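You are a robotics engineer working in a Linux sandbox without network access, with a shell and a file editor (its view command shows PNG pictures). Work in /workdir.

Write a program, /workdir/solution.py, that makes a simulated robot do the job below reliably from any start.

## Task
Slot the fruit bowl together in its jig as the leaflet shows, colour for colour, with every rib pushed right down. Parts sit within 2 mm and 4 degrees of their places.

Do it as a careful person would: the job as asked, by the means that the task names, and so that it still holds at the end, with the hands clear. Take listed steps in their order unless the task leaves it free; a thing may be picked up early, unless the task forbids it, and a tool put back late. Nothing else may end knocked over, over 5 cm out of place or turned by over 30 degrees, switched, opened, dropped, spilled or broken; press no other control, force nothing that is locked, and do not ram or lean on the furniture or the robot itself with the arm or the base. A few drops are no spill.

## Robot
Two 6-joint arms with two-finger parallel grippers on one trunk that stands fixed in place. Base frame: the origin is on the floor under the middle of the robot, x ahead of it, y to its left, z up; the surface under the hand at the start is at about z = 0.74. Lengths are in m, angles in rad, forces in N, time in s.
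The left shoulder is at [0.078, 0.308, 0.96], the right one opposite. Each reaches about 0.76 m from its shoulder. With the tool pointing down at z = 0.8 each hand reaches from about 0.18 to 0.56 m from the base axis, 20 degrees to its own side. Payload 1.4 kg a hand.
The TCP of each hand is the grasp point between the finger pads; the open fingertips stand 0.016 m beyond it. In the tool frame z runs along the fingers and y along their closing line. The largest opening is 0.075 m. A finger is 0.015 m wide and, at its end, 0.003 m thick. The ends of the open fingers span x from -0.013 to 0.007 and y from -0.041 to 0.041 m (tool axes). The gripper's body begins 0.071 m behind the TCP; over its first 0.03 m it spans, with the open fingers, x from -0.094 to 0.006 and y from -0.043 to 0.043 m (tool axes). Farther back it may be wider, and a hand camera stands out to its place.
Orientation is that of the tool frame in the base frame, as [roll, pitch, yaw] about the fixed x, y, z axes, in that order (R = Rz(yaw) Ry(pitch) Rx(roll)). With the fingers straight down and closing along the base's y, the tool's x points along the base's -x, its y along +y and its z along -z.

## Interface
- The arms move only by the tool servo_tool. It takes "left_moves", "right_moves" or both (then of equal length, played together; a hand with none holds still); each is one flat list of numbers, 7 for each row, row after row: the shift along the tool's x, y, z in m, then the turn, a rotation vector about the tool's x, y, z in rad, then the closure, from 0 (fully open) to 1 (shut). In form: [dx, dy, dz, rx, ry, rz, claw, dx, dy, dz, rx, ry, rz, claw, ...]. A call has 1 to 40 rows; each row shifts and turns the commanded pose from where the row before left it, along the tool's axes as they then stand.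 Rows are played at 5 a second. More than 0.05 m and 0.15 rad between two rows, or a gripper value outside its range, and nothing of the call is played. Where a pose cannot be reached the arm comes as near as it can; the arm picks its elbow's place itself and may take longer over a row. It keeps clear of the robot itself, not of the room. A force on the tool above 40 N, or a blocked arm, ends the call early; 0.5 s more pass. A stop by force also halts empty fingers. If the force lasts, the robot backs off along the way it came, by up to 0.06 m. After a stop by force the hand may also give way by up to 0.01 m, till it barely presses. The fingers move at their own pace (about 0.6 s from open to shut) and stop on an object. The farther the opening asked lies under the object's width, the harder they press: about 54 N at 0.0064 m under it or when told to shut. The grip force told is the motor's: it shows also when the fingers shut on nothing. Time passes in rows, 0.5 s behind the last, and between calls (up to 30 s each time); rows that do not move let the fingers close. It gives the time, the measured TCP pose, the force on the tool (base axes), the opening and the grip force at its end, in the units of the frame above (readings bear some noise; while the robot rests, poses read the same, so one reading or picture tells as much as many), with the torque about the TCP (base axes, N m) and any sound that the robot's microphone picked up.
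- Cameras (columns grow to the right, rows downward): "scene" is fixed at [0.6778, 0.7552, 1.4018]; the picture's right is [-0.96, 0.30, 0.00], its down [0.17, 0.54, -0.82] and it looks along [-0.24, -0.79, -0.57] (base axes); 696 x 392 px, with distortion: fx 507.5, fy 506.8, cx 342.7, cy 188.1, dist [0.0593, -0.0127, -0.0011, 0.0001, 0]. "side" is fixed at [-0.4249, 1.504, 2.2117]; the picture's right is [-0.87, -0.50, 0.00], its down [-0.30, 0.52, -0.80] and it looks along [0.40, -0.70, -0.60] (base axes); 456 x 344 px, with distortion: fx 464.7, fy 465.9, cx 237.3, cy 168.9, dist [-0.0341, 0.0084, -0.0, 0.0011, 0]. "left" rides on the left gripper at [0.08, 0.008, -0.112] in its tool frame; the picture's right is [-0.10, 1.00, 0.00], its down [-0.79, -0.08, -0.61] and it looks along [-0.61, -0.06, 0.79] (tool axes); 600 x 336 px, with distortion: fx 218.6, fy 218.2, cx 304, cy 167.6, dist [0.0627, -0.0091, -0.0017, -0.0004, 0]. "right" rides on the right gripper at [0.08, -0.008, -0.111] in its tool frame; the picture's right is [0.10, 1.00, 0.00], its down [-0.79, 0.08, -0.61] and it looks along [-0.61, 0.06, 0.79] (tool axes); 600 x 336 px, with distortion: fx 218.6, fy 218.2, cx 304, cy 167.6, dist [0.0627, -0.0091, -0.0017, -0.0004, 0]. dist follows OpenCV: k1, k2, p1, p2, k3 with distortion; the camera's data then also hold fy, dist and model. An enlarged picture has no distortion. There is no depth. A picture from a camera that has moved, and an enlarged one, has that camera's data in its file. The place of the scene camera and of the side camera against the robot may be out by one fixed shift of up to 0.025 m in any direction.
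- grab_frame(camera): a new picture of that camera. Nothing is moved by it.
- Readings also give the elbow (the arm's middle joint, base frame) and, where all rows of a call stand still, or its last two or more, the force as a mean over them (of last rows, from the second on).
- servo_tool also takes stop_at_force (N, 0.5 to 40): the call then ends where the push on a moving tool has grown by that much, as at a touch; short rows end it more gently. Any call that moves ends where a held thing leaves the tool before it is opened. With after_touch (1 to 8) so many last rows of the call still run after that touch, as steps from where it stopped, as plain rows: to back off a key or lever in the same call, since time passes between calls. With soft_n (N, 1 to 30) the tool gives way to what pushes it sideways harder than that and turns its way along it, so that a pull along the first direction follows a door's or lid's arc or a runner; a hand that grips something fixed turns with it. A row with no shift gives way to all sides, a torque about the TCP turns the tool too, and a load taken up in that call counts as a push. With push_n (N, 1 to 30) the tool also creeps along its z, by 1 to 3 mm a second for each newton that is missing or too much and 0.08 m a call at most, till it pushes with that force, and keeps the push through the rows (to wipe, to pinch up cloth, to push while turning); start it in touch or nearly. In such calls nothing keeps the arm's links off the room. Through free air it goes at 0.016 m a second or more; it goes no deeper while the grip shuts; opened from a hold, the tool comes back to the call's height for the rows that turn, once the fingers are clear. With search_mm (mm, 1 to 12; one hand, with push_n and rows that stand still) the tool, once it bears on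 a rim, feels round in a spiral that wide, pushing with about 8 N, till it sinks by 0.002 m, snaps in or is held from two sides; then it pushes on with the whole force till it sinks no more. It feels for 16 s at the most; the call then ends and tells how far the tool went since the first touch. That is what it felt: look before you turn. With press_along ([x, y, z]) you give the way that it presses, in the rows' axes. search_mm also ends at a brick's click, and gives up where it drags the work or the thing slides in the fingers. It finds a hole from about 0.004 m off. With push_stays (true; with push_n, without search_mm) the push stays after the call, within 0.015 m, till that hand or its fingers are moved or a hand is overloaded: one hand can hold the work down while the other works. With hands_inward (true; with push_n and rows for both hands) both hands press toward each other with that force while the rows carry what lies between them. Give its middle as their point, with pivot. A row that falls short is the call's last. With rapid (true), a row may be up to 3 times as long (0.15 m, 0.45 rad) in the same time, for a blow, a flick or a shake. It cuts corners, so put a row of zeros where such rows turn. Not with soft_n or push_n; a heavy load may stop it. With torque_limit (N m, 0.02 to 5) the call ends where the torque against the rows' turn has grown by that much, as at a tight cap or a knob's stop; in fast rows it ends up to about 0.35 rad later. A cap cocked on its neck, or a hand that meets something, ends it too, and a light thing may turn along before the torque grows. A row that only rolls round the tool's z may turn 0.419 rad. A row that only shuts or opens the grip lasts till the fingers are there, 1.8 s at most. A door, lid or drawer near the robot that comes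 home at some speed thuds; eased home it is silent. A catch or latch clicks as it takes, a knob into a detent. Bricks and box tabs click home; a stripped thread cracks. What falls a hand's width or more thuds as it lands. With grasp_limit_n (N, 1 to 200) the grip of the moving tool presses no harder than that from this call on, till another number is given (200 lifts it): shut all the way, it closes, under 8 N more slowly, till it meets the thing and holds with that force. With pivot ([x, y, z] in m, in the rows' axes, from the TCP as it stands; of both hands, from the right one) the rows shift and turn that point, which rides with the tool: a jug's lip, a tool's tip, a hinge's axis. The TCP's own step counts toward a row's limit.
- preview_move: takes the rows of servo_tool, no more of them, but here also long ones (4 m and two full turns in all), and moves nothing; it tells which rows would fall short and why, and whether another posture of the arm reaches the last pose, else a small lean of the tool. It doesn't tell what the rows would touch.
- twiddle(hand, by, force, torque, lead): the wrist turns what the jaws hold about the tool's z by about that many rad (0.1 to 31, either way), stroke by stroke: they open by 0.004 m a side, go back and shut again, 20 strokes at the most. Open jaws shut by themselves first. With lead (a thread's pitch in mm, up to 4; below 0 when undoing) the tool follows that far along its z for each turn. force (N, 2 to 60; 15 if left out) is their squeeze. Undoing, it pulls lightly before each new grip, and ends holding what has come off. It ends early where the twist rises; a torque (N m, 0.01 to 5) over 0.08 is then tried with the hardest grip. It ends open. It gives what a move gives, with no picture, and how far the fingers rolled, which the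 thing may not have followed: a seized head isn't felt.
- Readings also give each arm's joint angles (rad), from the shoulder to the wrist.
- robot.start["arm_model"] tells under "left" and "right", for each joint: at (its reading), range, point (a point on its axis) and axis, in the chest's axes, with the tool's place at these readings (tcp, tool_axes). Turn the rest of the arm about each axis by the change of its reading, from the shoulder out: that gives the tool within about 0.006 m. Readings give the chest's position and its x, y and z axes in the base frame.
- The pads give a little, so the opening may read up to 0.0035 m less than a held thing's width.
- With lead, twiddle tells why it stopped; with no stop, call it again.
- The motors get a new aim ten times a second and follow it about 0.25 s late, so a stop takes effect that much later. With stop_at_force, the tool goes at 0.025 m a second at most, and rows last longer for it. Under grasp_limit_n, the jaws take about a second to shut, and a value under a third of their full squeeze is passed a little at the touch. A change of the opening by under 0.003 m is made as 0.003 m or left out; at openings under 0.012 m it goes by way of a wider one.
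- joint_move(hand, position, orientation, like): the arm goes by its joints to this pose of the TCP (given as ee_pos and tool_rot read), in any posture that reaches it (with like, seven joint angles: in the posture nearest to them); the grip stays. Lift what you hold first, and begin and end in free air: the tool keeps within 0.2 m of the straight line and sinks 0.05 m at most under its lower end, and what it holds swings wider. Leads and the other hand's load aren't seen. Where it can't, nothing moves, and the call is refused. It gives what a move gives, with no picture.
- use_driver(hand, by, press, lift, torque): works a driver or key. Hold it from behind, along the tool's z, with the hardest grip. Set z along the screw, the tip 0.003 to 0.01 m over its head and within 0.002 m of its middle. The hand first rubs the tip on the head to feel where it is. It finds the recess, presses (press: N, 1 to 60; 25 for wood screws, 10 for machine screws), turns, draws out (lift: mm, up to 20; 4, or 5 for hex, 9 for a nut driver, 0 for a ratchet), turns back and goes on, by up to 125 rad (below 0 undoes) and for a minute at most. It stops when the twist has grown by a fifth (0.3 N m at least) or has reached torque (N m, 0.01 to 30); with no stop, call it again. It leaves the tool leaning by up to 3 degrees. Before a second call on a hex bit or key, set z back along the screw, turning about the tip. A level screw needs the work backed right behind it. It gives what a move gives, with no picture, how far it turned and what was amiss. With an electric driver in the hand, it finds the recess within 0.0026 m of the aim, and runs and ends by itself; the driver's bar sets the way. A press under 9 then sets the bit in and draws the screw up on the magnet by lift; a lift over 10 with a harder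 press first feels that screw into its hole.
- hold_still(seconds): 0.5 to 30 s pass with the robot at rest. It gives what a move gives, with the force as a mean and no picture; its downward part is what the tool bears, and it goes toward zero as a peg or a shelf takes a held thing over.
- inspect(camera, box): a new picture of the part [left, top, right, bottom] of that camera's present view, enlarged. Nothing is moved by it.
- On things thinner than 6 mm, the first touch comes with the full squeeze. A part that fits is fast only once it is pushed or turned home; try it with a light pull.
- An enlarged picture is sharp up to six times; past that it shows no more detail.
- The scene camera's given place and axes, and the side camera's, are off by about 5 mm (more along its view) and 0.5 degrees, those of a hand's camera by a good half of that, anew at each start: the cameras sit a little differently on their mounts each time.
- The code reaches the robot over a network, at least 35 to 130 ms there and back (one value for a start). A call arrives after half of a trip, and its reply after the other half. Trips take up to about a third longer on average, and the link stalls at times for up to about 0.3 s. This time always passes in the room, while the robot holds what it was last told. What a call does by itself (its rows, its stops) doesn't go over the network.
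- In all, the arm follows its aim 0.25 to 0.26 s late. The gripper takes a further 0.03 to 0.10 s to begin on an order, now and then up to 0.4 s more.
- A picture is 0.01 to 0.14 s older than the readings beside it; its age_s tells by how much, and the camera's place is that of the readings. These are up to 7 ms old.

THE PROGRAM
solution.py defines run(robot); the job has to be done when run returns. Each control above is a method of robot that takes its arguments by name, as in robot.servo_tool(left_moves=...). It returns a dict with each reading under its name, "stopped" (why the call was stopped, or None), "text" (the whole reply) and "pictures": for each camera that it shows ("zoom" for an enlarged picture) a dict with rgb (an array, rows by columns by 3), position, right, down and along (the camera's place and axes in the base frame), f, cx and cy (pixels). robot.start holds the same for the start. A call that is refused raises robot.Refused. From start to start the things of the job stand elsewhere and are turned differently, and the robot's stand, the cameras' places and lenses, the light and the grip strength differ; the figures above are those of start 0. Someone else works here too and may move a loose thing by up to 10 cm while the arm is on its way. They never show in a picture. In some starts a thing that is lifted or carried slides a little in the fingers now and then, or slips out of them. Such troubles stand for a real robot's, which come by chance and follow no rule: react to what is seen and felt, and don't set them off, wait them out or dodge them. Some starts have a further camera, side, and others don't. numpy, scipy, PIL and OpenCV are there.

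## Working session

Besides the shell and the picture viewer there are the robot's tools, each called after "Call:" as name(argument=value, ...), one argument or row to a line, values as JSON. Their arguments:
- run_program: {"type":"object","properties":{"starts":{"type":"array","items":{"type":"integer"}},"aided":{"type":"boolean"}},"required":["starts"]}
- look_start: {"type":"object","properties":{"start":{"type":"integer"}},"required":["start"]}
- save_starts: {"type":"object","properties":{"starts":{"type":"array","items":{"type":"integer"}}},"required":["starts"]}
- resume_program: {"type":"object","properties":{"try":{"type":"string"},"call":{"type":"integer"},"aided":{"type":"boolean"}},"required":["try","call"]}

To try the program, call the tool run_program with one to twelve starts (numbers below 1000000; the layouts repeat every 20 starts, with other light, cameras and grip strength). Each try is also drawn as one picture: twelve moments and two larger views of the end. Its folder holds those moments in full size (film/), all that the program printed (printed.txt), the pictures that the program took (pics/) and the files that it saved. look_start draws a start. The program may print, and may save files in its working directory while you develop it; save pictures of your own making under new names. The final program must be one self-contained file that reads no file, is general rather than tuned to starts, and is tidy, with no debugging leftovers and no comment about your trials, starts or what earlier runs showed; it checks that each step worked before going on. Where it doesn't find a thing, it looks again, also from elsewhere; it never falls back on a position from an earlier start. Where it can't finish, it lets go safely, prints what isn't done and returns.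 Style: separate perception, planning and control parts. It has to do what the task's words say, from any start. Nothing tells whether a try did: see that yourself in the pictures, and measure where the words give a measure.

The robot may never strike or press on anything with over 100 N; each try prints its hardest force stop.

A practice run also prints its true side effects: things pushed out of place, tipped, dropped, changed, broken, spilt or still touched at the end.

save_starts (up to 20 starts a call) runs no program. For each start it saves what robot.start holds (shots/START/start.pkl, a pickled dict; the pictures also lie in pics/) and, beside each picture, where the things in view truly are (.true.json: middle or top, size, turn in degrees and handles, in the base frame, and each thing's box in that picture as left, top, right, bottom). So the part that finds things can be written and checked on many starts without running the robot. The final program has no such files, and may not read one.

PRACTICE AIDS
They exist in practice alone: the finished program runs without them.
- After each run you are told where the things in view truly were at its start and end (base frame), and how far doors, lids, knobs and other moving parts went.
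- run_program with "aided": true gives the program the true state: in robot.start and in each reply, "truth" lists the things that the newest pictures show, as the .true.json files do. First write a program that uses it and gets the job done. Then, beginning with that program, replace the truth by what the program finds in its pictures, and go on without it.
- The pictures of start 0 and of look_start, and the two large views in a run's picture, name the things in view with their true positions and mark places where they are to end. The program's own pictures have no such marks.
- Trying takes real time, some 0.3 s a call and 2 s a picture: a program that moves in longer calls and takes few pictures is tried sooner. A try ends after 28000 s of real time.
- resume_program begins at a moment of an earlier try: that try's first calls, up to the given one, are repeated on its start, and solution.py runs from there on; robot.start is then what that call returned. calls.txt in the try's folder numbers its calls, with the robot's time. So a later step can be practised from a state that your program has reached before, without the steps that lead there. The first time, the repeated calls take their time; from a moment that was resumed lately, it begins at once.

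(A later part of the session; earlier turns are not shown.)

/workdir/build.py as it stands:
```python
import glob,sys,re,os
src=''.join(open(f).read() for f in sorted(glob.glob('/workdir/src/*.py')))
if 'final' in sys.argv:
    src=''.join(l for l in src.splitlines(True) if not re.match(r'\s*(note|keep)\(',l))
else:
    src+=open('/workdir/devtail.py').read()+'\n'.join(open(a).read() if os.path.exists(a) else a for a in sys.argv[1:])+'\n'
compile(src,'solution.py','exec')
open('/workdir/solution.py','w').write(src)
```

```bash
cd /workdir && cat src/e_chain.py src/e_scene.py
```

```text
# ======================================================================================
# Perception: where the hands truly are
# ======================================================================================

class Chain:
    """An arm's six joints as the robot tells them. The methods also take whole arrays of postures."""

    STRAIGHTEST_ELBOW = 0.45

    def __init__(self, start, side):
        model = start["arm_model"][side]
        chest = frame(start["chest position"], np.transpose(start["chest axes"]))
        self.used = [k for k, axis in enumerate(model["axis"]) if np.any(axis)]
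        self.rest = np.array(model["at"])[self.used]
        self.low, self.high = np.array(model["range"])[self.used].T + np.array([[0.02], [-0.02]])
        self.low[2] = self.STRAIGHTEST_ELBOW
        axes = np.array(model["axis"])[self.used] @ chest[:3, :3].T
        self.axes = axes / np.linalg.norm(axes, axis=1)[:, None]
        self.points = carry(chest, np.array(model["point"])[self.used])
        self.twists = np.zeros((6, 4, 4))
        self.twists[:, :3, :3] = np.cross(np.eye(3), self.axes[:, None])
        self.twists[:, :3, 3] = np.cross(self.points, self.axes)
        self.tool = chest @ frame(model["tcp"], Rotation.from_matrix(np.transpose(model["tool_axes"])).as_matrix())

    def links(self, q):
        """The tool's pose, and each joint's axis and a point on it."""
        angles = (q - self.rest)[..., None, None]
        moves = np.eye(4) + np.sin(angles) * self.twists + (1 - np.cos(angles)) * (self.twists @ self.twists)
        for k in range(1, 6):
            moves[..., k, :, :] = moves[..., k - 1, :, :] @ moves[..., k, :, :]
        axes = (moves[..., :3, :3] @ self.axes[:, :, None])[..., 0]
        points = (moves[..., :3, :3] @ self.points[:, :, None])[..., 0] + moves[..., :3, 3]
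        return moves[..., 5, :, :] @ self.tool, axes, points

    def forward(self, q):
        return self.links(q)[0]

    def jacobian(self, q, attached=np.eye(4)):
        """The pose of a frame on the tool, and its step (in its own axes) for a turn of each joint."""
        T, axes, points = self.links(q)
        T = T @ attached
        R = T[..., :3, :3]
        return T, np.swapaxes(np.concatenate([np.cross(axes, T[..., None, :3, 3] - points) @ R, axes @ R], -1), -1, -2)

    def solve(self, target, q):
        """The postures nearest to these tool poses, found from q on, and how far (m) each falls short."""
        scale = np.r_[1, 1, 1, 0.3, 0.3, 0.3]
        q = np.broadcast_to(q, target.shape[:-2] + (6,))
        for _ in range(40):
            T, J = self.jacobian(q)
            error, J = gap(T, target) * scale, J * scale[:, None]
            Jt = np.swapaxes(J, -1, -2)
            pull = (Jt @ error[..., None])[..., 0]
            free = ~(((q <= self.low) & (pull < 0)) | ((q >= self.high) & (pull > 0)))
            H = Jt @ J * free[..., None] * free[..., None, :] + 5e-5 * np.eye(6)
            step = np.linalg.solve(H, (pull * free)[..., None])[..., 0]
            size = np.abs(step).max(-1, keepdims=True)
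            q = np.clip(q + step * np.minimum(1, 0.4 / (size + 1e-12)), self.low, self.high)
            if size.max() < 1e-5:
                break
        return q, np.linalg.norm(error, axis=-1)

    def posture(self, tool, q):
        """The posture close to q that has exactly this tool pose."""
        for _ in range(3):
            T, J = self.jacobian(q)
            q = q + np.linalg.solve(J.T @ J + 1e-5 * np.eye(6), J.T @ gap(T, tool))
        return q

    def load(self, q):
        """Roughly the torque (N m) that the arm's weight puts on each joint."""
        T, axes, points = self.links(q)
        centres = [points[..., 1:3, :].mean(-2), points[..., 2:4, :].mean(-2), points[..., 4, :],
                   (T @ (-0.044, 0, -0.12, 1))[..., :3]]
        return sum(weight * (np.cross(centre[..., None, :] - points, -Z) * axes).sum(-1) * (np.arange(6) <= last)
                   for centre, weight, last in zip(centres, (13.7, 9.8, 4.9, 8.8), (1, 2, 4, 5)))


class Calibration:
    """Learns from the hand camera's fixes how an arm's true pose differs from its motor readings.

    A Kalman filter estimates the joints' offsets, their give under load, the camera's mount, the
    arm's place against the table and a slack in each joint that holds only near the present posture.
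    """

    OFFSET, GIVE, SLACK, MOUNT, STAND = (slice(6 * k, 6 * k + 6) for k in range(5))
    SLACK_SIZE = 0.002
    BACKLASH = np.array([2.7, 0, 0, 0, 0.6, 1.0]) * 1e-3

    def __init__(self, chain, mount, q):
        self.chain, self.told_mount, self.q = chain, mount, q
        self.play = np.zeros(6)
        self.state = np.zeros(30)
        self.state[self.OFFSET] = (0, -0.007, -0.015, 0, 0, 0)
        self.state[self.GIVE] = (0, 0.001, 0.003, 0.006, 0.02, 0)
        self.covariance = np.diag(np.r_[0.012, 0.01, 0.012, 0.03, 0.03, 0.04, 1e-4, 5e-4, 0.002, 0.005, 0.02, 1e-3,
                                        np.full(6, self.SLACK_SIZE), sigma(2.5, 0.2), sigma((15, 15, 2), (0.2, 0.3, 0.7))] ** 2)

    def moved(self, q):
        """Follows the motors to the posture q."""
        self.play = np.clip(self.play - (q - self.q), -self.BACKLASH, self.BACKLASH)
        kept = np.ones(30)
        kept[self.SLACK] = np.exp(-np.abs(q - self.q).max() / 0.3)
        self.state *= kept
        self.covariance = self.covariance * np.outer(kept, kept) + np.diag((1 - kept ** 2) * self.SLACK_SIZE ** 2)
        self.q = q

    def error(self, q, state):
        return state[self.OFFSET] + state[self.GIVE] * self.chain.load(q) + state[self.SLACK] + self.play

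    def mount(self):
        return self.told_mount @ nudge(self.state[self.MOUNT])

    def tool(self, q=None, state=None):
        q, state = self.q if q is None else q, self.state if state is None else state
        return nudge(state[self.STAND]) @ self.chain.forward(q + self.error(q, state))

    def eye(self, state=None):
        state = self.state if state is None else state
        return self.tool(state=state) @ self.told_mount @ nudge(state[self.MOUNT])

    def posture(self, tool, near=None):
        """The motor angles that bring the tool truly to these poses, and how far each falls short."""
        q, miss = self.chain.solve(inv(nudge(self.state[self.STAND])) @ tool, self.q if near is None else near)
        return q - self.error(q, self.state), miss

    def sensitivity(self):
        eye = self.eye()
        return gap(eye, np.array([self.eye(self.state + step) for step in np.eye(30) * 1e-5])).T / 1e-5

    def doubt(self):
        H = self.sensitivity()
        return np.sqrt(np.diag(H @ self.covariance @ H.T))

    def learn(self, eye, covariance):
        self.covariance[self.SLACK, self.SLACK] += np.eye(6) * 0.0015 ** 2
        before = self.state.copy()
        for _ in range(3):
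            H = self.sensitivity()
            noise = 4 * covariance + np.diag(sigma(0.15, 0.03) ** 2)
            gain = self.covariance @ H.T @ inv(H @ self.covariance @ H.T + noise)
            self.state = before + gain @ (gap(self.eye(), eye) + H @ (self.state - before))
        self.covariance = self.covariance - gain @ H @ self.covariance


class Hand:
    """Where one gripper, its camera and the rib in it are thought to be."""

    def __init__(self, start, side):
        self.side, self.outward = side, 1 if side == "left" else -1
        self.chain = Chain(start, side)
        self.read(start)
        self.camera = start["pictures"][side]
        self.calibration = Calibration(self.chain, inv(self.chain.forward(self.q)) @ camera_pose(self.camera), self.q)
        self.eye, self.body = Body(), Body(modelled=False)
        self.opening = WIDEST
        self.rib = self.grip = None
        self.update()

    def read(self, reply):
        self.reading = reply[f"{self.side}_ee_pos"], reply[f"{self.side}_tool_rot"]
        self.angles = reply[f"{self.side}_joint angles"]
        self.width, self.force = reply[f"{self.side}_width"] / MM, np.array(reply[f"{self.side}_ft_force"])
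        tool = frame(self.reading[0], Rotation.from_euler("xyz", self.reading[1]).as_matrix())
        self.q = self.chain.posture(tool, np.array(self.angles)[self.chain.used])

    def update(self):
        """Puts the camera, the gripper and its load where the joints now say."""
        self.calibration.moved(self.q)
        self.eye.pose = self.calibration.eye()
        self.follow_eye()
        if self.rib:
            self.rib.pose = self.eye.pose @ self.grip

    def follow_eye(self):
        self.body.pose = self.eye.pose @ inv(self.calibration.mount())
        self.body.solids = gripper(max(self.opening, THICKNESS if self.rib else 0)).solids

    def hold(self):
        """The tool's pose in the frame of the rib that it holds."""
        return inv(self.calibration.mount() @ self.grip)


# ======================================================================================
# Perception: keeping track of the scene
# ======================================================================================

SLIDING, STEADY = sigma((3, 1, 3), (0.8, 3, 0.8)), sigma((0.3, 1, 0.3), (0.8, 0.2, 0.8))
SEATED = sigma((0.6, 0.6, 2.5), (1.2, 1, 0.3))


def face_on(rib, views):
    """Those of the views that show the rib's face and not just its edge."""
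    eyes = [carry(inv(rib.pose), view.eye.pose[:3, 3]) for view in views]
    return [view for view, eye in zip(views, eyes) if abs(eye[1]) > 0.3 * np.linalg.norm(eye)]


def offset(rib, seat):
    """The step from a seat to the rib, whichever way round that stands."""
    return gap(seat if seat[:3, 0] @ rib.pose[:3, 0] > 0 else seat @ FLIP, rib.pose)


def is_home(rib, seat):
    error = np.abs(offset(rib, seat))
    return (error < sigma(1.5, (3.6, 1, 1))).all() and error[2] + error[4] * 0.1 < 1.7 * MM


class Scene:
    """What is known of the jig, the racks and the ribs. The jig's place anchors all the rest."""

    def __init__(self, hands):
        self.hands = hands
        self.jig, self.racks, self.ribs, self.seats = None, {}, [], {}

    def things(self, but=None):
        return [body for body in [self.jig, *self.racks.values(), *self.ribs] if body is not but]

    def bodies(self):
        return self.things() + [hand.body for hand in self.hands]

    def orient(self, hand, view):
        """Finds a hand's camera against the things known, even if it is some degrees off; says if that worked."""
        told, known = hand.eye.pose, self.things(hand.rib)
        motions = told @ steps(0, 0, 0, range(-10, 11), range(-10, 11), range(-6, 7, 2)) @ inv(told)
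        found = []
        for hand.eye.pose in best_apart(inv(motions) @ told, search(view, self.bodies(), known, motions, 3), 4, 1, 2.5):
            fit = Fit([view], known + [hand.body], [Belief(hand.eye, sigma(20, 4))], (8, 6, 4, 3), hand.follow_eye)
            found.append((fit.support(*known), hand.eye.pose, fit.covariance_of(hand.eye)))
        support, pose, covariance = max(found, key=lambda entry: entry[0])
        note("orient", hand.side, np.array([entry[0] for entry in found]), gap(told, pose) / U6)
        if support > 0.62:
            hand.calibration.learn(pose, covariance)
        hand.update()
        return support > 0.62

    def fit(self, hands, views, loose, loaded):
        beliefs = [Belief(body, spread) for body, spread in loose]
        for hand in hands:
            doubt = np.maximum(2 * hand.calibration.doubt(), sigma(1.5, 0.4))
            beliefs.append(Belief(hand.eye, sigma(5, 1.2) if loaded and hand.rib else doubt))
            if hand.rib:
                spread = SLIDING if face_on(hand.rib, views) else STEADY
                beliefs.append(Belief(hand.rib, spread, hand.eye, frame(fingertip(hand.hold()))))
        return Fit(views, self.bodies(), beliefs, (10, 6, 4, 3), lambda: [hand.follow_eye() for hand in hands])

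    def fix(self, hands, views, loose=(), loaded=False):
        """Fixes these hands' cameras, a held rib and the loose (body, doubt) pairs in their views.

        Gives the fit, or None if the pictures don't show what is expected. A `loaded` hand is
        bent by what it presses on, so nothing is learnt of its joints.
        """
        keep("before", self)
        holder = next((hand for hand in hands if hand.rib), None)
        rib = holder and holder.rib
        fit = self.fit(hands, views, loose, loaded)
        lost = [(hand, view) for hand, view in zip(hands, views) if fit.support(*self.things(rib), eye=hand.eye) < 0.4]
        sides = face_on(rib, views) if rib else []
        if lost or any(fit.support(rib, eye=view.eye) < 0.55 for view in sides):
            if not all(self.orient(hand, view) for hand, view in lost):
                return None
            if sides:
                pinch = frame(fingertip(holder.hold()))
                slides = steps(range(-36, 37, 3), 0, range(-21, 16, 3), 0, range(-24, 25, 2), 0)
                if hunt(sides, self.bodies(), rib, rib.pose @ pinch @ slides @ inv(pinch), SLIDING, margin=0.08) < 0.3:
                    return None
                note(" slid", gap(holder.eye.pose @ holder.grip, rib.pose) / U6)
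                holder.grip = inv(holder.eye.pose) @ rib.pose
            for hand in hands:
                hand.update()
            fit = self.fit(hands, views, loose, loaded)
        keep("after", self, views, fit)
        for hand in hands:
            note(" eye", hand.side, gap(hand.calibration.eye(), hand.eye.pose) / U6, "sup %.2f" % fit.support(*self.things(rib), eye=hand.eye))
            if hand.rib:
                note(" grip", gap(hand.eye.pose @ hand.grip, rib.pose) / U6, "sup", np.array([fit.support(rib, eye=a.eye) for a in hands]), "doubt", fit.doubt(rib) / U6)
                hand.grip = inv(hand.eye.pose) @ rib.pose
            if not (loaded and hand.rib):
                hand.calibration.learn(hand.eye.pose, fit.covariance_of(hand.eye))
                hand.update()
        return fit

    def add_rack(self, view, middle):
        """Looks for a rack not yet found, with its ribs, near this point of the table."""
        found = [find_rack(view, middle, kind, self.bodies()) + (kind,) for kind in KINDS]
        support, rack, ribs, kind = max(found, key=lambda entry: entry[0])
        if support > 0.55 and kind not in self.racks:
            self.racks[kind] = rack
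            self.ribs += ribs

    def strays(self, views):
        """Checks the ribs that were set in; gives for each that isn't home how well its pose is borne out."""
        for rib, seat in self.seats.items():
            rib.pose = seat
        fit = self.fix(self.hands, views, [(rib, SEATED) for rib in self.seats])
        if fit is None:
            return None
        strays = {}
        for rib, seat in self.seats.items():
            support = fit.support(rib)
            if support < 0.5:
                lifts = steps(0, 0, range(0, 46, 3), 0, np.arange(-9, 10, 1.5), 0)
                support = hunt(views, self.bodies(), rib, seat @ lifts, SEATED, margin=0.12)
            if support < 0.3 or not is_home(rib, seat):
                strays[rib] = support
                note("STRAY", rib.pattern.name, offset(rib, seat) / U6, "%.2f" % support)
        note("CHECK", list(self.seats)[-1].pattern.name, offset(list(self.seats)[-1], list(self.seats.values())[-1]) / U6, "sup", np.array([fit.support(rib) for rib in self.seats]).round(2) * 100, "z", np.array([offset(*e)[2] for e in self.seats.items()]) / MM)
        return strays
```

```bash
cd /workdir && cat src/f_plan.py src/g_control.py
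```

```text
# ======================================================================================
# Planning
# ======================================================================================

PICK_OPENING, RELEASE_OPENING, HANDOVER_OPENING = 20, 14, 30
AMPLE = 30 * MM


def tool_pose(position, heading, tilt):
    """The fingers point down, swung by `tilt` toward `heading`; the camera is behind them."""
    return frame(position, turn(Z * heading) @ turn(-Y * tilt) @ np.diag([-1.0, 1.0, -1.0]))


def cloud(bodies):
    return np.concatenate([body.points() for body in bodies] + [np.empty((0, 3))])


def clearance(solids, pose, points):
    """The least distance (m) between convex solids at this pose and the points, or AMPLE if that is less."""
    corners = np.concatenate([solid.corners for solid in solids])
    local = carry(inv(pose), points)
    local = local[((local > corners.min(0) - AMPLE) & (local < corners.max(0) + AMPLE)).all(1)]
    return min([AMPLE] + [solid.distance(local) for solid in solids])


def room(solids, pose, points):
    """The clearance from the points and from the level of the plates."""
    lowest = carry(pose, np.concatenate([solid.corners for solid in solids]))[:, 2].min()
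    return min(lowest - TABLE_HEIGHT - PLATE * MM, clearance(solids, pose, points))


def crowding(distance):
    return np.inf if distance < 1.5 * MM else (max(0, 10 - distance / MM) / 3.5) ** 2


def strain(arm, tools):
    """How awkward these tool poses are for an arm: 0 if easy, infinite if out of reach."""
    q, miss = arm.calibration.posture(tools, arm.chain.rest)
    margin = np.minimum(q - arm.chain.low, arm.chain.high - q)
    cost = ((np.maximum(0, 0.25 - margin) / 0.15) ** 2).sum(-1)
    cost = cost + (np.maximum(0, 1.05 - q[..., 2]) / 0.2) ** 2 + (np.maximum(0, 0.85 - q[..., 2]) / 0.1) ** 2
    return np.where(miss < 0.5 * MM, cost, np.inf)


def leaning(seat, height, lean):
    """A rib's pose so high over its seat, leaning as far toward `lean` as the combs allow there."""
    engaged = max(0.1, COMB_HEIGHT - COMB_FLOOR - CHAMFER - height / MM)
    most = 0.9 * (SLOT - THICKNESS) / engaged
    pivot = shift(z=COMB_FLOOR * MM)
    return raised(seat, height) @ pivot @ spin(X, np.clip(lean, -most, most)) @ inv(pivot)


def way_in(pattern, seat, lean, low, rocking):
    """The rib's poses from the mouth of its slots down to the height `low`, rocking lengthwise if need be."""
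    gate = pattern.entry_heights()[1]
    catch = pattern.blunt_height() or (gate if rocking else -np.inf)
    heights = np.r_[np.arange(gate + 2 * MM, low, -1.5 * MM), low]
    return [leaning(seat, height, lean) @ shift(x=1.5 * MM * (-1) ** k * (-6 * MM < height - catch < 5 * MM))
            for k, height in enumerate(heights)]


def release_height(tool, points):
    """How high over this pose the fingers have to stop to keep clear of the points."""
    heights = np.arange(30) * MM
    return next((h for h in heights if room(gripper(RELEASE_OPENING).solids, raised(tool, h), points) > 0.5 * MM), np.inf)


@functools.cache
def pinches(pattern):
    """The ways to pinch a rib from above, as tool poses in its frame that head along its x, and their costs."""
    holds, costs = [], []
    for tilt, x, bite in itertools.product(range(0, 61, 5), np.arange(-110.5, 52, 8.5), (10, 14, 20)):
        hold = tool_pose((x * MM, 0, (pattern.top(x) - bite) * MM), 0, tilt * DEG) @ shift(z=-FINGERTIP * MM)
        space = clearance(gripper(HANDOVER_OPENING).housing, hold, pattern.solid.points)
        on_slot = pattern.kind == "long" and np.abs(pattern.crossings - x).min() < 6 and bite < 20
        if abs(x) < pattern.half_length - 20 and space > 4 * MM and not on_slot:
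            holds.append(hold)
            costs.append(crowding(space) + ((20 - bite) / 8) ** 2 + ((tilt - 25) / 22) ** 2)
    return np.array(holds), np.array(costs)


def passing(given, taken):
    """The cost of a handover from each of these holds to each of those, the hands facing each other."""
    corners = np.concatenate([solid.corners for solid in gripper(HANDOVER_OPENING).solids])
    apart = -np.add.outer(*(carry(holds, corners)[..., 0].max(1) for holds in (given, taken))) / MM
    cost = 3.5 + (np.maximum(0, 45 - apart) / 15) ** 2 + (fingertip(given)[:, :1] / (120 * MM)) ** 2
    return np.where(apart > 20, cost, np.inf)


class Route:
    """The best ways for a rib to get to its seat, from where it stands or from a hold, by handovers if need be."""

    def __init__(self, arms, pattern, seat, points):
        self.arms, self.pattern, self.points = arms, pattern, points
        self.holds, self.costs = pinches(pattern)
        self.near = points[np.linalg.norm(points - seat[:3, 3], axis=1) < 0.2]
        # A long rib may lean as it enters the combs, which spares the arm some reach.
        leans = np.array((0, -4, 4, -8, 8, -12, 12) if pattern.kind == "long" else (0,)) * DEG
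        self.entries = [(pose, lean) for pose in (seat, seat @ FLIP) for lean in leans]
        setting = [self.setting(arm, self.holds).min(0) + self.costs for arm in arms]
        table = passing(self.holds, self.holds) + self.costs[:, None]
        self.onward = {arm: np.minimum(own, (table + others).min(1)) for arm, own, others in zip(arms, setting, setting[::-1])}

    def setting(self, arm, holds):
        """The cost of setting the rib in by each entry (rows) with each hold."""
        gate = self.pattern.entry_heights()[1]
        table = np.array([strain(arm, leaning(seat, gate, lean) @ holds) + 0.55 * abs(lean) / DEG for seat, lean in self.entries])
        lifts = (0, 4) if self.pattern.kind == "long" else (4, 8, 12)
        for k in np.flatnonzero(np.isfinite(table.min(0))):
            row = table[:, k].argmin()
            tool = self.entries[row][0] @ holds[k]
            cost = min(crowding(room(gripper(RELEASE_OPENING).solids, raised(tool, lift * MM), self.near)) + (lift / 7) ** 2
                       for lift in lifts)
            table[:, k] = np.where(np.arange(len(table)) == row, table[row, k] + cost, np.inf)
        return table + (fingertip(holds)[:, 0] / (45 * MM)) ** 2

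    def pick(self, rib):
        """The best (arm, rib pose, hold) to pick the rib up with; None if there is no way."""
        near = self.points[np.linalg.norm(self.points - rib.pose[:3, 3], axis=1) < 0.25]
        best, choice = np.inf, None
        for arm, pose in itertools.product(self.arms, (rib.pose, rib.pose @ FLIP)):
            onward = np.minimum(self.onward[arm], (passing(self.holds, self.holds) + self.onward[partner(self.arms, arm)]).min(1))
            costs = strain(arm, pose @ self.holds) + self.costs + onward
            for k in np.argsort(costs):
                if costs[k] >= best:
                    break
                cost = costs[k] + crowding(room(gripper(PICK_OPENING).solids, pose @ self.holds[k], near))
                if cost < best:
                    best, choice = cost, (arm, pose, self.holds[k])
        note("pick cost %.1f" % best)
        return choice

    def next_step(self, arm):
        """For the arm that holds the rib: the (seat, lean) to set it in by, or else the other hand's hold."""
        hold = arm.hold()[None]
        direct = self.setting(arm, hold)[:, 0]
        handed = passing(hold, self.holds)[0] + self.onward[partner(self.arms, arm)]
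        note("next step %.1f %.1f" % (direct.min(), handed.min()), arm.side, fingertip(hold)[0] / MM)
        if np.isfinite(direct.min()) and direct.min() < handed.min() + 2:
            return self.entries[direct.argmin()], None
        return None, self.holds[handed.argmin()] if np.isfinite(handed.min()) else None


def partner(arms, arm):
    return arms[arm is arms[0]]


def pressing_pose(arms, rib, points):
    """The best (arm, tool pose) to touch the rib's higher half with shut fingertips; None if there is no way."""
    best, choice = np.inf, None
    for arm, pose in itertools.product(arms, (rib.pose, rib.pose @ FLIP)):
        wish = np.clip(pose[2, 0] / (0.5 * DEG), -1, 1) * 70
        places = [(x, tilt) for x in np.arange(-102, 103, 17) for tilt in range(0, 51, 10)
                  if np.abs(rib.pattern.crossings - x).min() > 6 and abs(x) < rib.pattern.half_length - 10]
        tools = pose @ np.array([tool_pose((x * MM, 0, rib.pattern.top(x) * MM), 0, tilt * DEG) for x, tilt in places])
        tools = tools @ shift(z=-FINGERTIP * MM)
        costs = strain(arm, tools) + [((x - wish) / 30) ** 2 + (tilt / 25) ** 2 for x, tilt in places]
        for tool, cost in zip(tools, costs):
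            if cost < best and room(gripper(0).solids, raised(tool, 8 * MM), np.r_[points, rib.points()]) > 2 * MM:
                best, choice = cost, (arm, tool)
    return choice


def meeting_place(giver, taker, taker_hold, jig):
    """A pose in free air where the rib (in the taker's sense of direction) suits both hands."""
    places, costs = [], []
    for x, y, yaw in itertools.product((-130, -100, -70, -40), range(-80, 81, 20), range(-30, 31, 10)):
        middle = jig.pose[:3, 3] + np.array([x, y, 100]) * MM
        places.append(frame(middle, turn(Z * (yaw - 90 * taker.outward) * DEG)))
        costs.append((yaw / 30) ** 2 + (y / 100) ** 2 + ((x + 70) / 80) ** 2)
    places = np.array(places)
    for arm, hold in ((giver, FLIP @ giver.hold()), (taker, taker_hold)):
        costs = costs + strain(arm, places @ hold) + strain(arm, raised(places @ hold, 40 * MM))
    return places[costs.argmin()] if np.isfinite(costs.min()) else None


def gaze(arm, target, heading, elevation, distance):
    """The tool pose whose camera sees the target from so far off, in the half of its picture free of fingers."""
    tool = tool_pose((0, 0, 0), heading, 70 * DEG - elevation)
    sight = turn(Z * heading) @ (np.cos(elevation), 0, -np.sin(elevation))
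    tool[:3, 3] = target - distance * sight - (tool @ arm.calibration.told_mount)[:3, 3]
    return tool


def vantage(arm, target, points, inward, elevation, distance):
    """An easy pose, clear of the points, from which the camera sees the target about as wished (degrees, mm)."""
    tools, costs = [], []
    for aside, up, back in itertools.product(range(-50, 51, 10), (-6, 0, 8, 16), (-40, 0, 40, 80)):
        heading = (aside - inward * arm.outward) * DEG
        tools.append(gaze(arm, target, heading, (elevation + up) * DEG, (distance + back) * MM))
        costs.append((aside / 20) ** 2 + (up / 10) ** 2 + (back / (50 if back > 0 else 25)) ** 2)
    costs = costs + strain(arm, np.array(tools))
    for k in np.argsort(costs)[:np.isfinite(costs).sum()]:
        if room(gripper(WIDEST).solids, tools[k], points) >= AMPLE:
            return tools[k]
    return None


def travel_room(arm, tool, points):
    """The room round the hand and the rib in it, if it were at this pose."""
    space = room(arm.body.solids, tool, points)
    return min(space, room([arm.rib.pattern.hull], tool @ inv(arm.hold()), points)) if arm.rib else space


def way_between(arm, goal, points):
    """Tool poses that lead up, across and down to the goal, as low as leaves room for the hand and its load."""
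    start, best, way = arm.body.pose, 4 * MM, None
    for height in min(start[2, 3], goal[2, 3]) + np.arange(0, 200, 20) * MM:
        first, last = (raised(pose, max(0, height - pose[2, 3])) for pose in (start, goal))
        across = line(first, last, 12, 3)
        shortfall = arm.calibration.posture(np.array(across))[1].max()
        space = min(travel_room(arm, pose, points) for pose in [first] + across) - shortfall
        if space > best:
            best, way = space, line(start, first, 12) + across + line(last, goal, 12)
        if best >= 18 * MM:
            break
    note("way", arm.side, round(best / MM, 1), round(height, 3))
    return way


def correction(jacobian, error, tolerance):
    """The joint turns that best remove an error, leaving alone joints whose friction would do more harm than good."""
    J, error = jacobian / tolerance[:, None], error / tolerance
    harm = (J ** 2).sum(0) * (np.array([1.6, 4, 3, 2, 2, 2]) * 1e-3) ** 2
    best = np.inf, None
    for chosen in map(np.array, itertools.product((0, 1), repeat=6)):
        K = J * chosen
        turns = np.linalg.solve(K.T @ K + np.eye(6) / 0.2 ** 2, K.T @ error)
        cost = ((error - K @ turns) ** 2).sum() + harm @ chosen
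        if cost < best[0] and chosen.any():
            best = cost, turns
    return best[1]


# ======================================================================================
# Control: one arm
# ======================================================================================

class Trouble(Exception):
    """A step did not work."""


class Arm(Hand):
    """Moves one hand to true poses, making up for the friction in its soft joints."""

    LAG = np.array([4.5, 15, 9, 7, 9, 7]) * 1e-3

    def __init__(self, robot, side):
        super().__init__(robot.start, side)
        self.robot = robot
        self.lag = np.array([-self.LAG, self.LAG])
        self.take_aim()

    def take_aim(self):
        """Makes the commanded pose a known one: the pose that the hand has."""
        self.aim = self.q
        with contextlib.suppress(self.robot.Refused):
            self.read(self.robot.joint_move(hand=self.side, position=list(self.reading[0]),
                                            orientation=list(self.reading[1]), like=list(self.angles)))
        self.update()

    def play(self, aims):
        """Commands these postures, one a row."""
        poses = [self.chain.forward(self.aim)]
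        for pose in self.chain.forward(np.array(aims)):
            poses += line(poses[-1], pose, 45, 8)
        poses = np.array(poses)
        rows = np.c_[gap(poses[:-1], poses[1:]), np.full(len(poses) - 1, 1 - self.opening / WIDEST)]
        for part in np.array_split(rows, (len(rows) + 39) // 40):
            reply = self.robot.servo_tool(**{f"{self.side}_moves": part.ravel().tolist()})
            self.read(reply)
            if reply["stopped"]:
                break
        self.aim = aims[-1]
        self.update()
        keep("play", self, reply)
        if reply["stopped"]:
            self.take_aim()
        if self.rib and self.width < THICKNESS / 2:
            rib, self.rib = self.rib, None
            raise Trouble(f"the {rib.pattern.name} slipped out of the {self.side} hand")
        if reply["stopped"]:
            raise Trouble(f"the {self.side} arm stopped: {reply['stopped']}")

    def set_opening(self, opening):
        self.opening = opening
        self.play([self.aim] * 2)

    def move(self, tools, speed=25, free=True):
        """Goes through these true tool poses, gently at both ends, at up to `speed` mm a row."""
        path = np.r_[[self.q], self.calibration.posture(np.array(tools))[0]]
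        poses = self.chain.forward(path)
        length = np.r_[0, np.cumsum(np.linalg.norm(gap(poses[:-1], poses[1:]) * (1, 1, 1, 0.2, 0.2, 0.2), axis=1))]
        pace = np.linspace(0, 1, int(1.5 * length[-1] / (speed * MM)) + 3)
        stations = length[-1] * pace ** 2 * (3 - 2 * pace)
        path = np.transpose([np.interp(stations, length, angles) for angles in path.T])
        sense, aims = np.zeros(6), []
        for before, q in zip(path, path[1:]):
            sense = np.clip(sense + (q - before) / 0.0015, -1, 1)
            aims.append(q + np.abs(sense) * self.lag[(sense > 0).astype(int), range(6)])
            self.calibration.moved(before)
        self.play(aims)
        if free:
            self.learn_lag(np.where(np.abs(sense) == 1, sense, 0))

    def move_straight(self, tool, speed=12, free=True):
        self.move(line(self.body.pose, tool, 5), speed, free)

    def rise(self, height):
        self.move_straight(raised(self.body.pose, height), 15, free=False)

    def learn_lag(self, sense):
        for joint in np.flatnonzero(sense):
            way = int(sense[joint] > 0)
            seen = np.clip(sense[joint] * (self.aim - self.q)[joint], 0, 2.2 * self.LAG[joint])
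            self.lag[way, joint] += 0.3 * (sense[joint] * seen - self.lag[way, joint])

    def settle(self, goal, tolerance, tries):
        """Brings the held rib, or else the tool, toward a pose close by, till it is within the tolerance."""
        attached = inv(self.hold()) if self.rib else np.eye(4)
        for _ in range(tries):
            error = gap(self.body.pose @ attached, goal)
            note("  settle", self.side, error / U6)
            if (np.abs(error) < tolerance).all():
                return
            turns = correction(self.chain.jacobian(self.q, attached)[1], error, tolerance)
            sense = np.where(np.abs(turns) > 4e-4, np.sign(turns), 0)
            play = self.calibration.play + sense * self.calibration.BACKLASH
            lead = np.clip(sense * (self.aim - self.q), np.abs(self.lag[(sense > 0).astype(int), range(6)]), 3 * self.LAG)
            aim = np.where(sense == 0, (self.q + self.aim) / 2, self.q + turns + play + sense * lead)
            self.play([(aim + self.aim) / 2, aim])

    def view(self, focus=None):
        """A picture of the hand's camera, enlarged round the points `focus` if they are given."""
        if focus is None:
            picture = self.robot.grab_frame(camera=self.side)["pictures"][self.side]
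        else:
            size = np.array(self.camera["rgb"].shape[1::-1])
            seen = carry(inv(self.eye.pose), focus)
            pixels = seen[:, :2] / np.maximum(seen[:, 2:], NEAR) * self.camera["f"] + (self.camera["cx"], self.camera["cy"])
            span = size * np.clip(((pixels.max(0) - pixels.min(0) + 16) / size).max(), 0.25, 0.9)
            low = np.clip((pixels.max(0) + pixels.min(0) - span) / 2, 0, size - span)
            box = np.r_[low, low + span].round().astype(int).tolist()
            picture = self.robot.inspect(camera=self.side, box=box)["pictures"]["zoom"]
        self.q = self.chain.posture(camera_pose(picture) @ inv(self.calibration.told_mount), self.q)
        self.update()
        return View(picture, self.eye, picture["f"] / self.camera["f"])
```

```bash
cd /workdir && cat src/h_job.py
```

```text
# ======================================================================================
# Control: the job
# ======================================================================================

class Job:
    # Where a hand looks at the jig from: heading inward and elevation (degrees), distance (mm).
    WATCH, STAND_BACK = (52, 36, 350), (65, 42, 470)

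    def __init__(self, robot):
        self.robot = robot
        self.arms = [Arm(robot, "left"), Arm(robot, "right")]
        self.scene = Scene(self.arms)

    # ---- moving about and looking ----

    def obstacles(self, arm):
        return cloud(self.scene.things(arm.rib) + [partner(self.arms, arm).body])

    def travel(self, arm, goal):
        way = None if goal is None else way_between(arm, goal, self.obstacles(arm))
        if way is None:
            raise Trouble(f"the {arm.side} hand has no free way")
        arm.move(way)

    def face(self, arm, viewpoint, target=None):
        """Takes an empty hand to where its camera sees the target, or else the jig."""
        arm.opening = WIDEST
        target = self.scene.jig.pose[:3, 3] if target is None else target
        self.travel(arm, vantage(arm, target, self.obstacles(arm), *viewpoint))

    def look(self, arms, loose=(), focus=None, loaded=False):
        """Takes pictures with these hands and brings the scene up to date; gives the views."""
        views = [arm.view(None if arm.rib else focus) for arm in arms]
        if self.scene.fix(arms, views, loose, loaded) is None:
            raise Trouble("the pictures don't show what was expected")
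        return views

    def bowl_focus(self, *extra):
        combs = np.concatenate([comb.corners for comb in self.scene.jig.solids[1:]])
        return np.concatenate([carry(self.scene.jig.pose, combs), *extra])

    # ---- the survey ----

    def jig_sightings(self):
        """Gives the jig as one camera after another shows it, with the hands moved about in between."""
        for spot, inward in ((None, 0), ((0.18, 0.48, 1.0), 0), ((0.28, 0.27, 1.0), 40)):
            for arm in self.arms if spot else []:
                position = np.multiply(spot, (1, arm.outward, 1))
                arm.move(line(arm.body.pose, tool_pose(position, -inward * arm.outward * DEG, inward / 3 * DEG)))
            for camera in [name for name in ("scene", "side") if name in self.robot.start["pictures"]]:
                picture = self.robot.grab_frame(camera=camera)["pictures"][camera]
                yield find_jig(View(picture, Body(pose=camera_pose(picture))), sigma(12, 0.6))
            for arm in self.arms if inward else []:
                yield find_jig(arm.view(), sigma(10, 3))

    def calibrate(self, arm):
        """Looks at the jig from several sides; says if it was seen where it is thought to be."""
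        seen = 0
        for viewpoint in ((55, 55, 420), (75, 45, 380), (45, 38, 400)):
            self.face(arm, viewpoint)
            seen += self.scene.orient(arm, arm.view())
        return seen >= 2

    def survey(self):
        scene = self.scene
        for scene.jig in filter(None, self.jig_sightings()):
            if all(self.calibrate(arm) for arm in self.arms):
                break
        else:
            raise Trouble("the jig was not found")
        for (aside, inward), arm in itertools.product(((250, 0), (280, 20), (190, -15), (380, 0)), self.arms):
            if len(scene.racks) < len(KINDS):
                target = scene.jig.pose[:3, 3] + np.array([-15, aside * arm.outward, 0]) * MM
                with contextlib.suppress(Trouble):
                    self.face(arm, (inward, 55, 380), target)
                    scene.add_rack(*self.look([arm]), target)
        if len(scene.racks) < len(KINDS):
            raise Trouble("the racks of ribs were not found")
        for arm in self.arms:
            self.face(arm, (25, 45, 400), scene.jig.pose[:3, 3] + Y * arm.outward * 90 * MM)
        self.look(self.arms, [(rack, flat(1.5, 0.3)) for rack in scene.racks.values()]
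                  + [(rib, sigma((3, 1, 0.2), (1.5, 0.2, 0.4))) for rib in scene.ribs])

    # ---- handling a rib ----

    def close_in(self, arm, rib, hold, lookers):
        """Lowers the open fingers over the rib to the hold and shuts them on it."""
        for height in (24 * MM, 0):
            goal = raised(rib.pose @ hold, height)
            arm.move_straight(goal)
            arm.settle(goal, sigma((1.5, 1.2, 1.5), 1.2), 4)
            self.look(lookers)
        hold = inv(rib.pose) @ arm.body.pose
        note("grasp", arm.side, gap(goal, arm.body.pose) / U6)
        arm.set_opening(0)
        note("width", arm.width)
        if not THICKNESS / 2 < arm.width < THICKNESS + 2:
            raise Trouble(f"the {arm.side} hand missed the {rib.pattern.name}")
        if hold[0, 0] > 0:
            rib.pose, hold = rib.pose @ FLIP, FLIP @ hold
        hold = tool_pose(hold[:3, 3] * (1, 0, 1), 0, np.arctan2(hold[0, 2], -hold[2, 2]))
        partner(self.arms, arm).rib = None
        arm.rib, arm.grip = rib, inv(hold @ arm.calibration.mount())
        arm.update()

    def pick_up(self, rib, route):
        choice = route.pick(rib)
        if choice is None:
            raise Trouble(f"the {rib.pattern.name} can't be taken hold of")
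        arm, rib.pose, hold = choice
        note("PICK", rib.pattern.name, arm.side, fingertip(hold) / MM)
        self.face(partner(self.arms, arm), self.STAND_BACK)
        arm.opening = PICK_OPENING
        self.travel(arm, raised(rib.pose @ hold, 45 * MM))
        expected, doubt = rib.pose, sigma((1, 1, 0.3), (2, 0.3, 0.7))
        views = self.look([arm], [(rib, doubt)])
        support = hunt(views, self.scene.bodies(), rib, rib.pose @ steps(range(-100, 101, 4), 0, 0, 0, 0, 0), doubt, 1, 0.15)
        if support < 0.3 or np.linalg.norm(gap(expected, rib.pose)[:3]) > 8 * MM:
            raise Trouble(f"the {rib.pattern.name} is not where it was")
        self.close_in(arm, rib, hold, [arm])
        arm.rise(30 * MM)
        return arm

    def hand_over(self, giver, taker, hold):
        rib, place = giver.rib, meeting_place(giver, taker, hold, self.scene.jig)
        note("HAND OVER", taker.side, fingertip(hold) / MM)
        if place is None:
            raise Trouble("the hands can't meet")
        self.face(taker, self.STAND_BACK)
        self.travel(giver, place @ FLIP @ giver.hold())
        self.face(taker, (40, 30, 330), rib.pose[:3, 3] + Y * taker.outward * 20 * MM - Z * 20 * MM)
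        self.look(self.arms)
        taker.opening = HANDOVER_OPENING
        self.travel(taker, raised(rib.pose @ FLIP @ hold, 45 * MM))
        self.look(self.arms)
        self.close_in(taker, rib, FLIP @ hold, self.arms)
        giver.set_opening(HANDOVER_OPENING)
        giver.rise(40 * MM)
        self.face(giver, self.STAND_BACK)

    def align(self, arm, goal, focus):
        """Brings the held rib to a pose close by, as both cameras show it."""
        tolerance = sigma((0.7, 0.6, 2.5), (1.2, 0.8, 0.3))
        for _ in range(4):
            self.look(self.arms, focus=focus)
            error = gap(arm.rib.pose, goal)
            note(" align", error / U6)
            if (np.abs(error) < 1.3 * tolerance).all():
                return
            arm.settle(goal, tolerance, 3)

    def set_in(self, arm, seat, lean):
        """Lowers the held rib into its slots and lets go once it is seen to be in."""
        rib, points = arm.rib, cloud(self.scene.things(arm.rib))
        first, gate = rib.pattern.entry_heights()
        focus = self.bowl_focus(rib.points(seat), rib.points(raised(seat, first)))
        note("SET IN lean", lean / DEG, arm.calibration.posture(leaning(seat, gate, lean) @ arm.hold())[0] * 100)
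        self.travel(arm, leaning(seat, first + 25 * MM, lean) @ arm.hold())
        self.face(partner(self.arms, arm), self.WATCH)
        self.look(self.arms, focus=focus)
        for attempt in range(4):
            for height in (first + 4 * MM, gate + 4 * MM)[attempt % 2:]:
                arm.move_straight(leaning(seat, height, lean) @ arm.hold(), 8, free=attempt == 0)
                self.align(arm, leaning(seat, height, lean), focus)
            low = max(release_height(seat @ arm.hold(), points), 3 * MM if lean else 0)
            if low > 0.55 * gate:
                raise Trouble(f"the fingers are in the way of the {rib.pattern.name}")
            way = way_in(rib.pattern, seat, lean, low, rocking=attempt > 0)
            arm.move([pose @ arm.hold() for pose in way], 2 if attempt or rib.pattern.blunt_height() else 4, free=False)
            self.look(self.arms, focus=focus, loaded=True)
            error = gap(seat, rib.pose)
            note("down", attempt, "low", round(low / MM), error / U6, "F", arm.force)
            if error[2] + 0.05 * abs(error[4]) < 0.6 * gate:
                arm.rib = None
                arm.play([(arm.aim + arm.q) / 2])
                arm.set_opening(RELEASE_OPENING)
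                arm.rise(35 * MM)
                return
        raise Trouble(f"the {rib.pattern.name} does not go into its slots")

    def bring(self, rib, seat):
        """Takes the rib from where it is, in a hand or not, to its seat."""
        route = Route(self.arms, rib.pattern, seat, cloud(self.scene.things(rib)))
        arm = next((arm for arm in self.arms if arm.rib), None) or self.pick_up(rib, route)
        for _ in range(3):
            entry, hold = route.next_step(arm)
            if entry:
                self.set_in(arm, *entry)
                self.scene.seats[rib] = entry[0]
                return
            if hold is None:
                break
            self.hand_over(arm, partner(self.arms, arm), hold)
            arm = partner(self.arms, arm)
        raise Trouble(f"no hold on the {rib.pattern.name} reaches its seat")

    def press(self, rib):
        """Pushes a rib that stands proud down with shut fingertips."""
        choice = pressing_pose(self.arms, rib, cloud(self.scene.things(rib)))
        if choice is None:
            raise Trouble(f"the {rib.pattern.name} can't be pressed")
        arm, tool = choice
        touch = carry(inv(rib.pose), fingertip(tool))
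        depth = min(fingertip(tool)[2] - self.scene.seats[rib][2, 3] - touch[2], 15 * MM) + 12 * MM
        note("PRESS", rib.pattern.name, arm.side, touch / MM, depth / MM)
        self.face(partner(self.arms, arm), self.STAND_BACK)
        arm.opening = 0
        self.travel(arm, raised(tool, 30 * MM))
        arm.move_straight(raised(tool, 8 * MM))
        for _ in range(2):
            self.look([arm])
            arm.settle(raised(tool, 8 * MM), sigma((2, 0.8, 2), 1.5), 3)
        arm.move_straight(raised(tool, -depth), 3, free=False)
        arm.move_straight(raised(tool, 30 * MM), 8, free=False)
        self.face(partner(self.arms, arm), self.WATCH)

    def check_bowl(self):
        """Sees that the ribs set in so far are right down, pressing if need be; gives those that aren't."""
        for presses_left in (2, 1, 0):
            focus = self.bowl_focus(*(rib.points(seat) for rib, seat in self.scene.seats.items()))
            strays = self.scene.strays([arm.view(focus) for arm in self.arms])
            if strays is None:
                raise Trouble("the bowl is not seen")
            proud = [rib for rib, support in strays.items()
                     if support > 0.3 and offset(rib, self.scene.seats[rib])[2] < 0.9 * rib.pattern.entry_heights()[1]]
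            if not proud or not presses_left:
                return list(strays)
            self.press(proud[0])

    # ---- when something goes wrong ----

    def get_clear(self):
        """Lifts both hands off whatever they are at; an empty one first opens a little."""
        for arm in sorted(self.arms, key=lambda arm: arm.rib is not None):
            with contextlib.suppress(Trouble):
                if not arm.rib and arm.opening < RELEASE_OPENING:
                    arm.set_opening(RELEASE_OPENING)
                if travel_room(arm, arm.body.pose, cloud(self.scene.things())) < 20 * MM or arm.rib:
                    arm.rise(np.clip(TABLE_HEIGHT + 170 * MM - arm.body.pose[2, 3], 10 * MM, 70 * MM))
                if not arm.rib:
                    self.face(arm, self.STAND_BACK)

    def find_again(self, rib):
        for arm in self.arms:
            for viewpoint in ((20, 55, 380), (60, 45, 380)):
                self.face(arm, viewpoint, (rib.pose[:3, 3] * (1, 1, 0) + Z * TABLE_HEIGHT + self.scene.jig.pose[:3, 3]) / 2)
                self.look([arm])
        raise RuntimeError("lost")

    def fit_rib(self, pattern, seat):
        scene = self.scene
        rib = next(rib for rib in scene.ribs if rib.pattern is pattern and rib not in scene.seats)
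        for _ in range(5):
            keep("mark", scene)
            try:
                if rib not in scene.seats:
                    self.bring(rib, seat)
                if rib not in self.check_bowl():
                    return
                del scene.seats[rib]
                raise Trouble(f"the {pattern.name} is not right down")
            except Trouble as trouble:
                print(f"Trying again: {trouble}.")
                note("TROUBLE", trouble)
                self.get_clear()
                if rib not in scene.seats and not any(arm.rib for arm in self.arms):
                    self.find_again(rib)
        raise Trouble(f"the {pattern.name} could not be fitted")

    def assemble(self):
        self.survey()
        for pattern in PATTERNS:
            for seat in pattern.seats():
                self.fit_rib(pattern, self.scene.jig.pose @ seat)
        for arm in self.arms:
            self.face(arm, self.WATCH)
        print("strays:", [rib.pattern.name for rib in self.check_bowl()])
        for arm in self.arms:
            self.face(arm, self.STAND_BACK)


def run(robot):
    Job(robot).assemble()
```

```bash
cd /workdir && python3 build.py && nproc && free -g && cp -r src old/src_014
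```

```text
2
               total        used        free      shared  buff/cache   available
Mem:               3           0           3           0           0           3
Swap:              0           0           0
```

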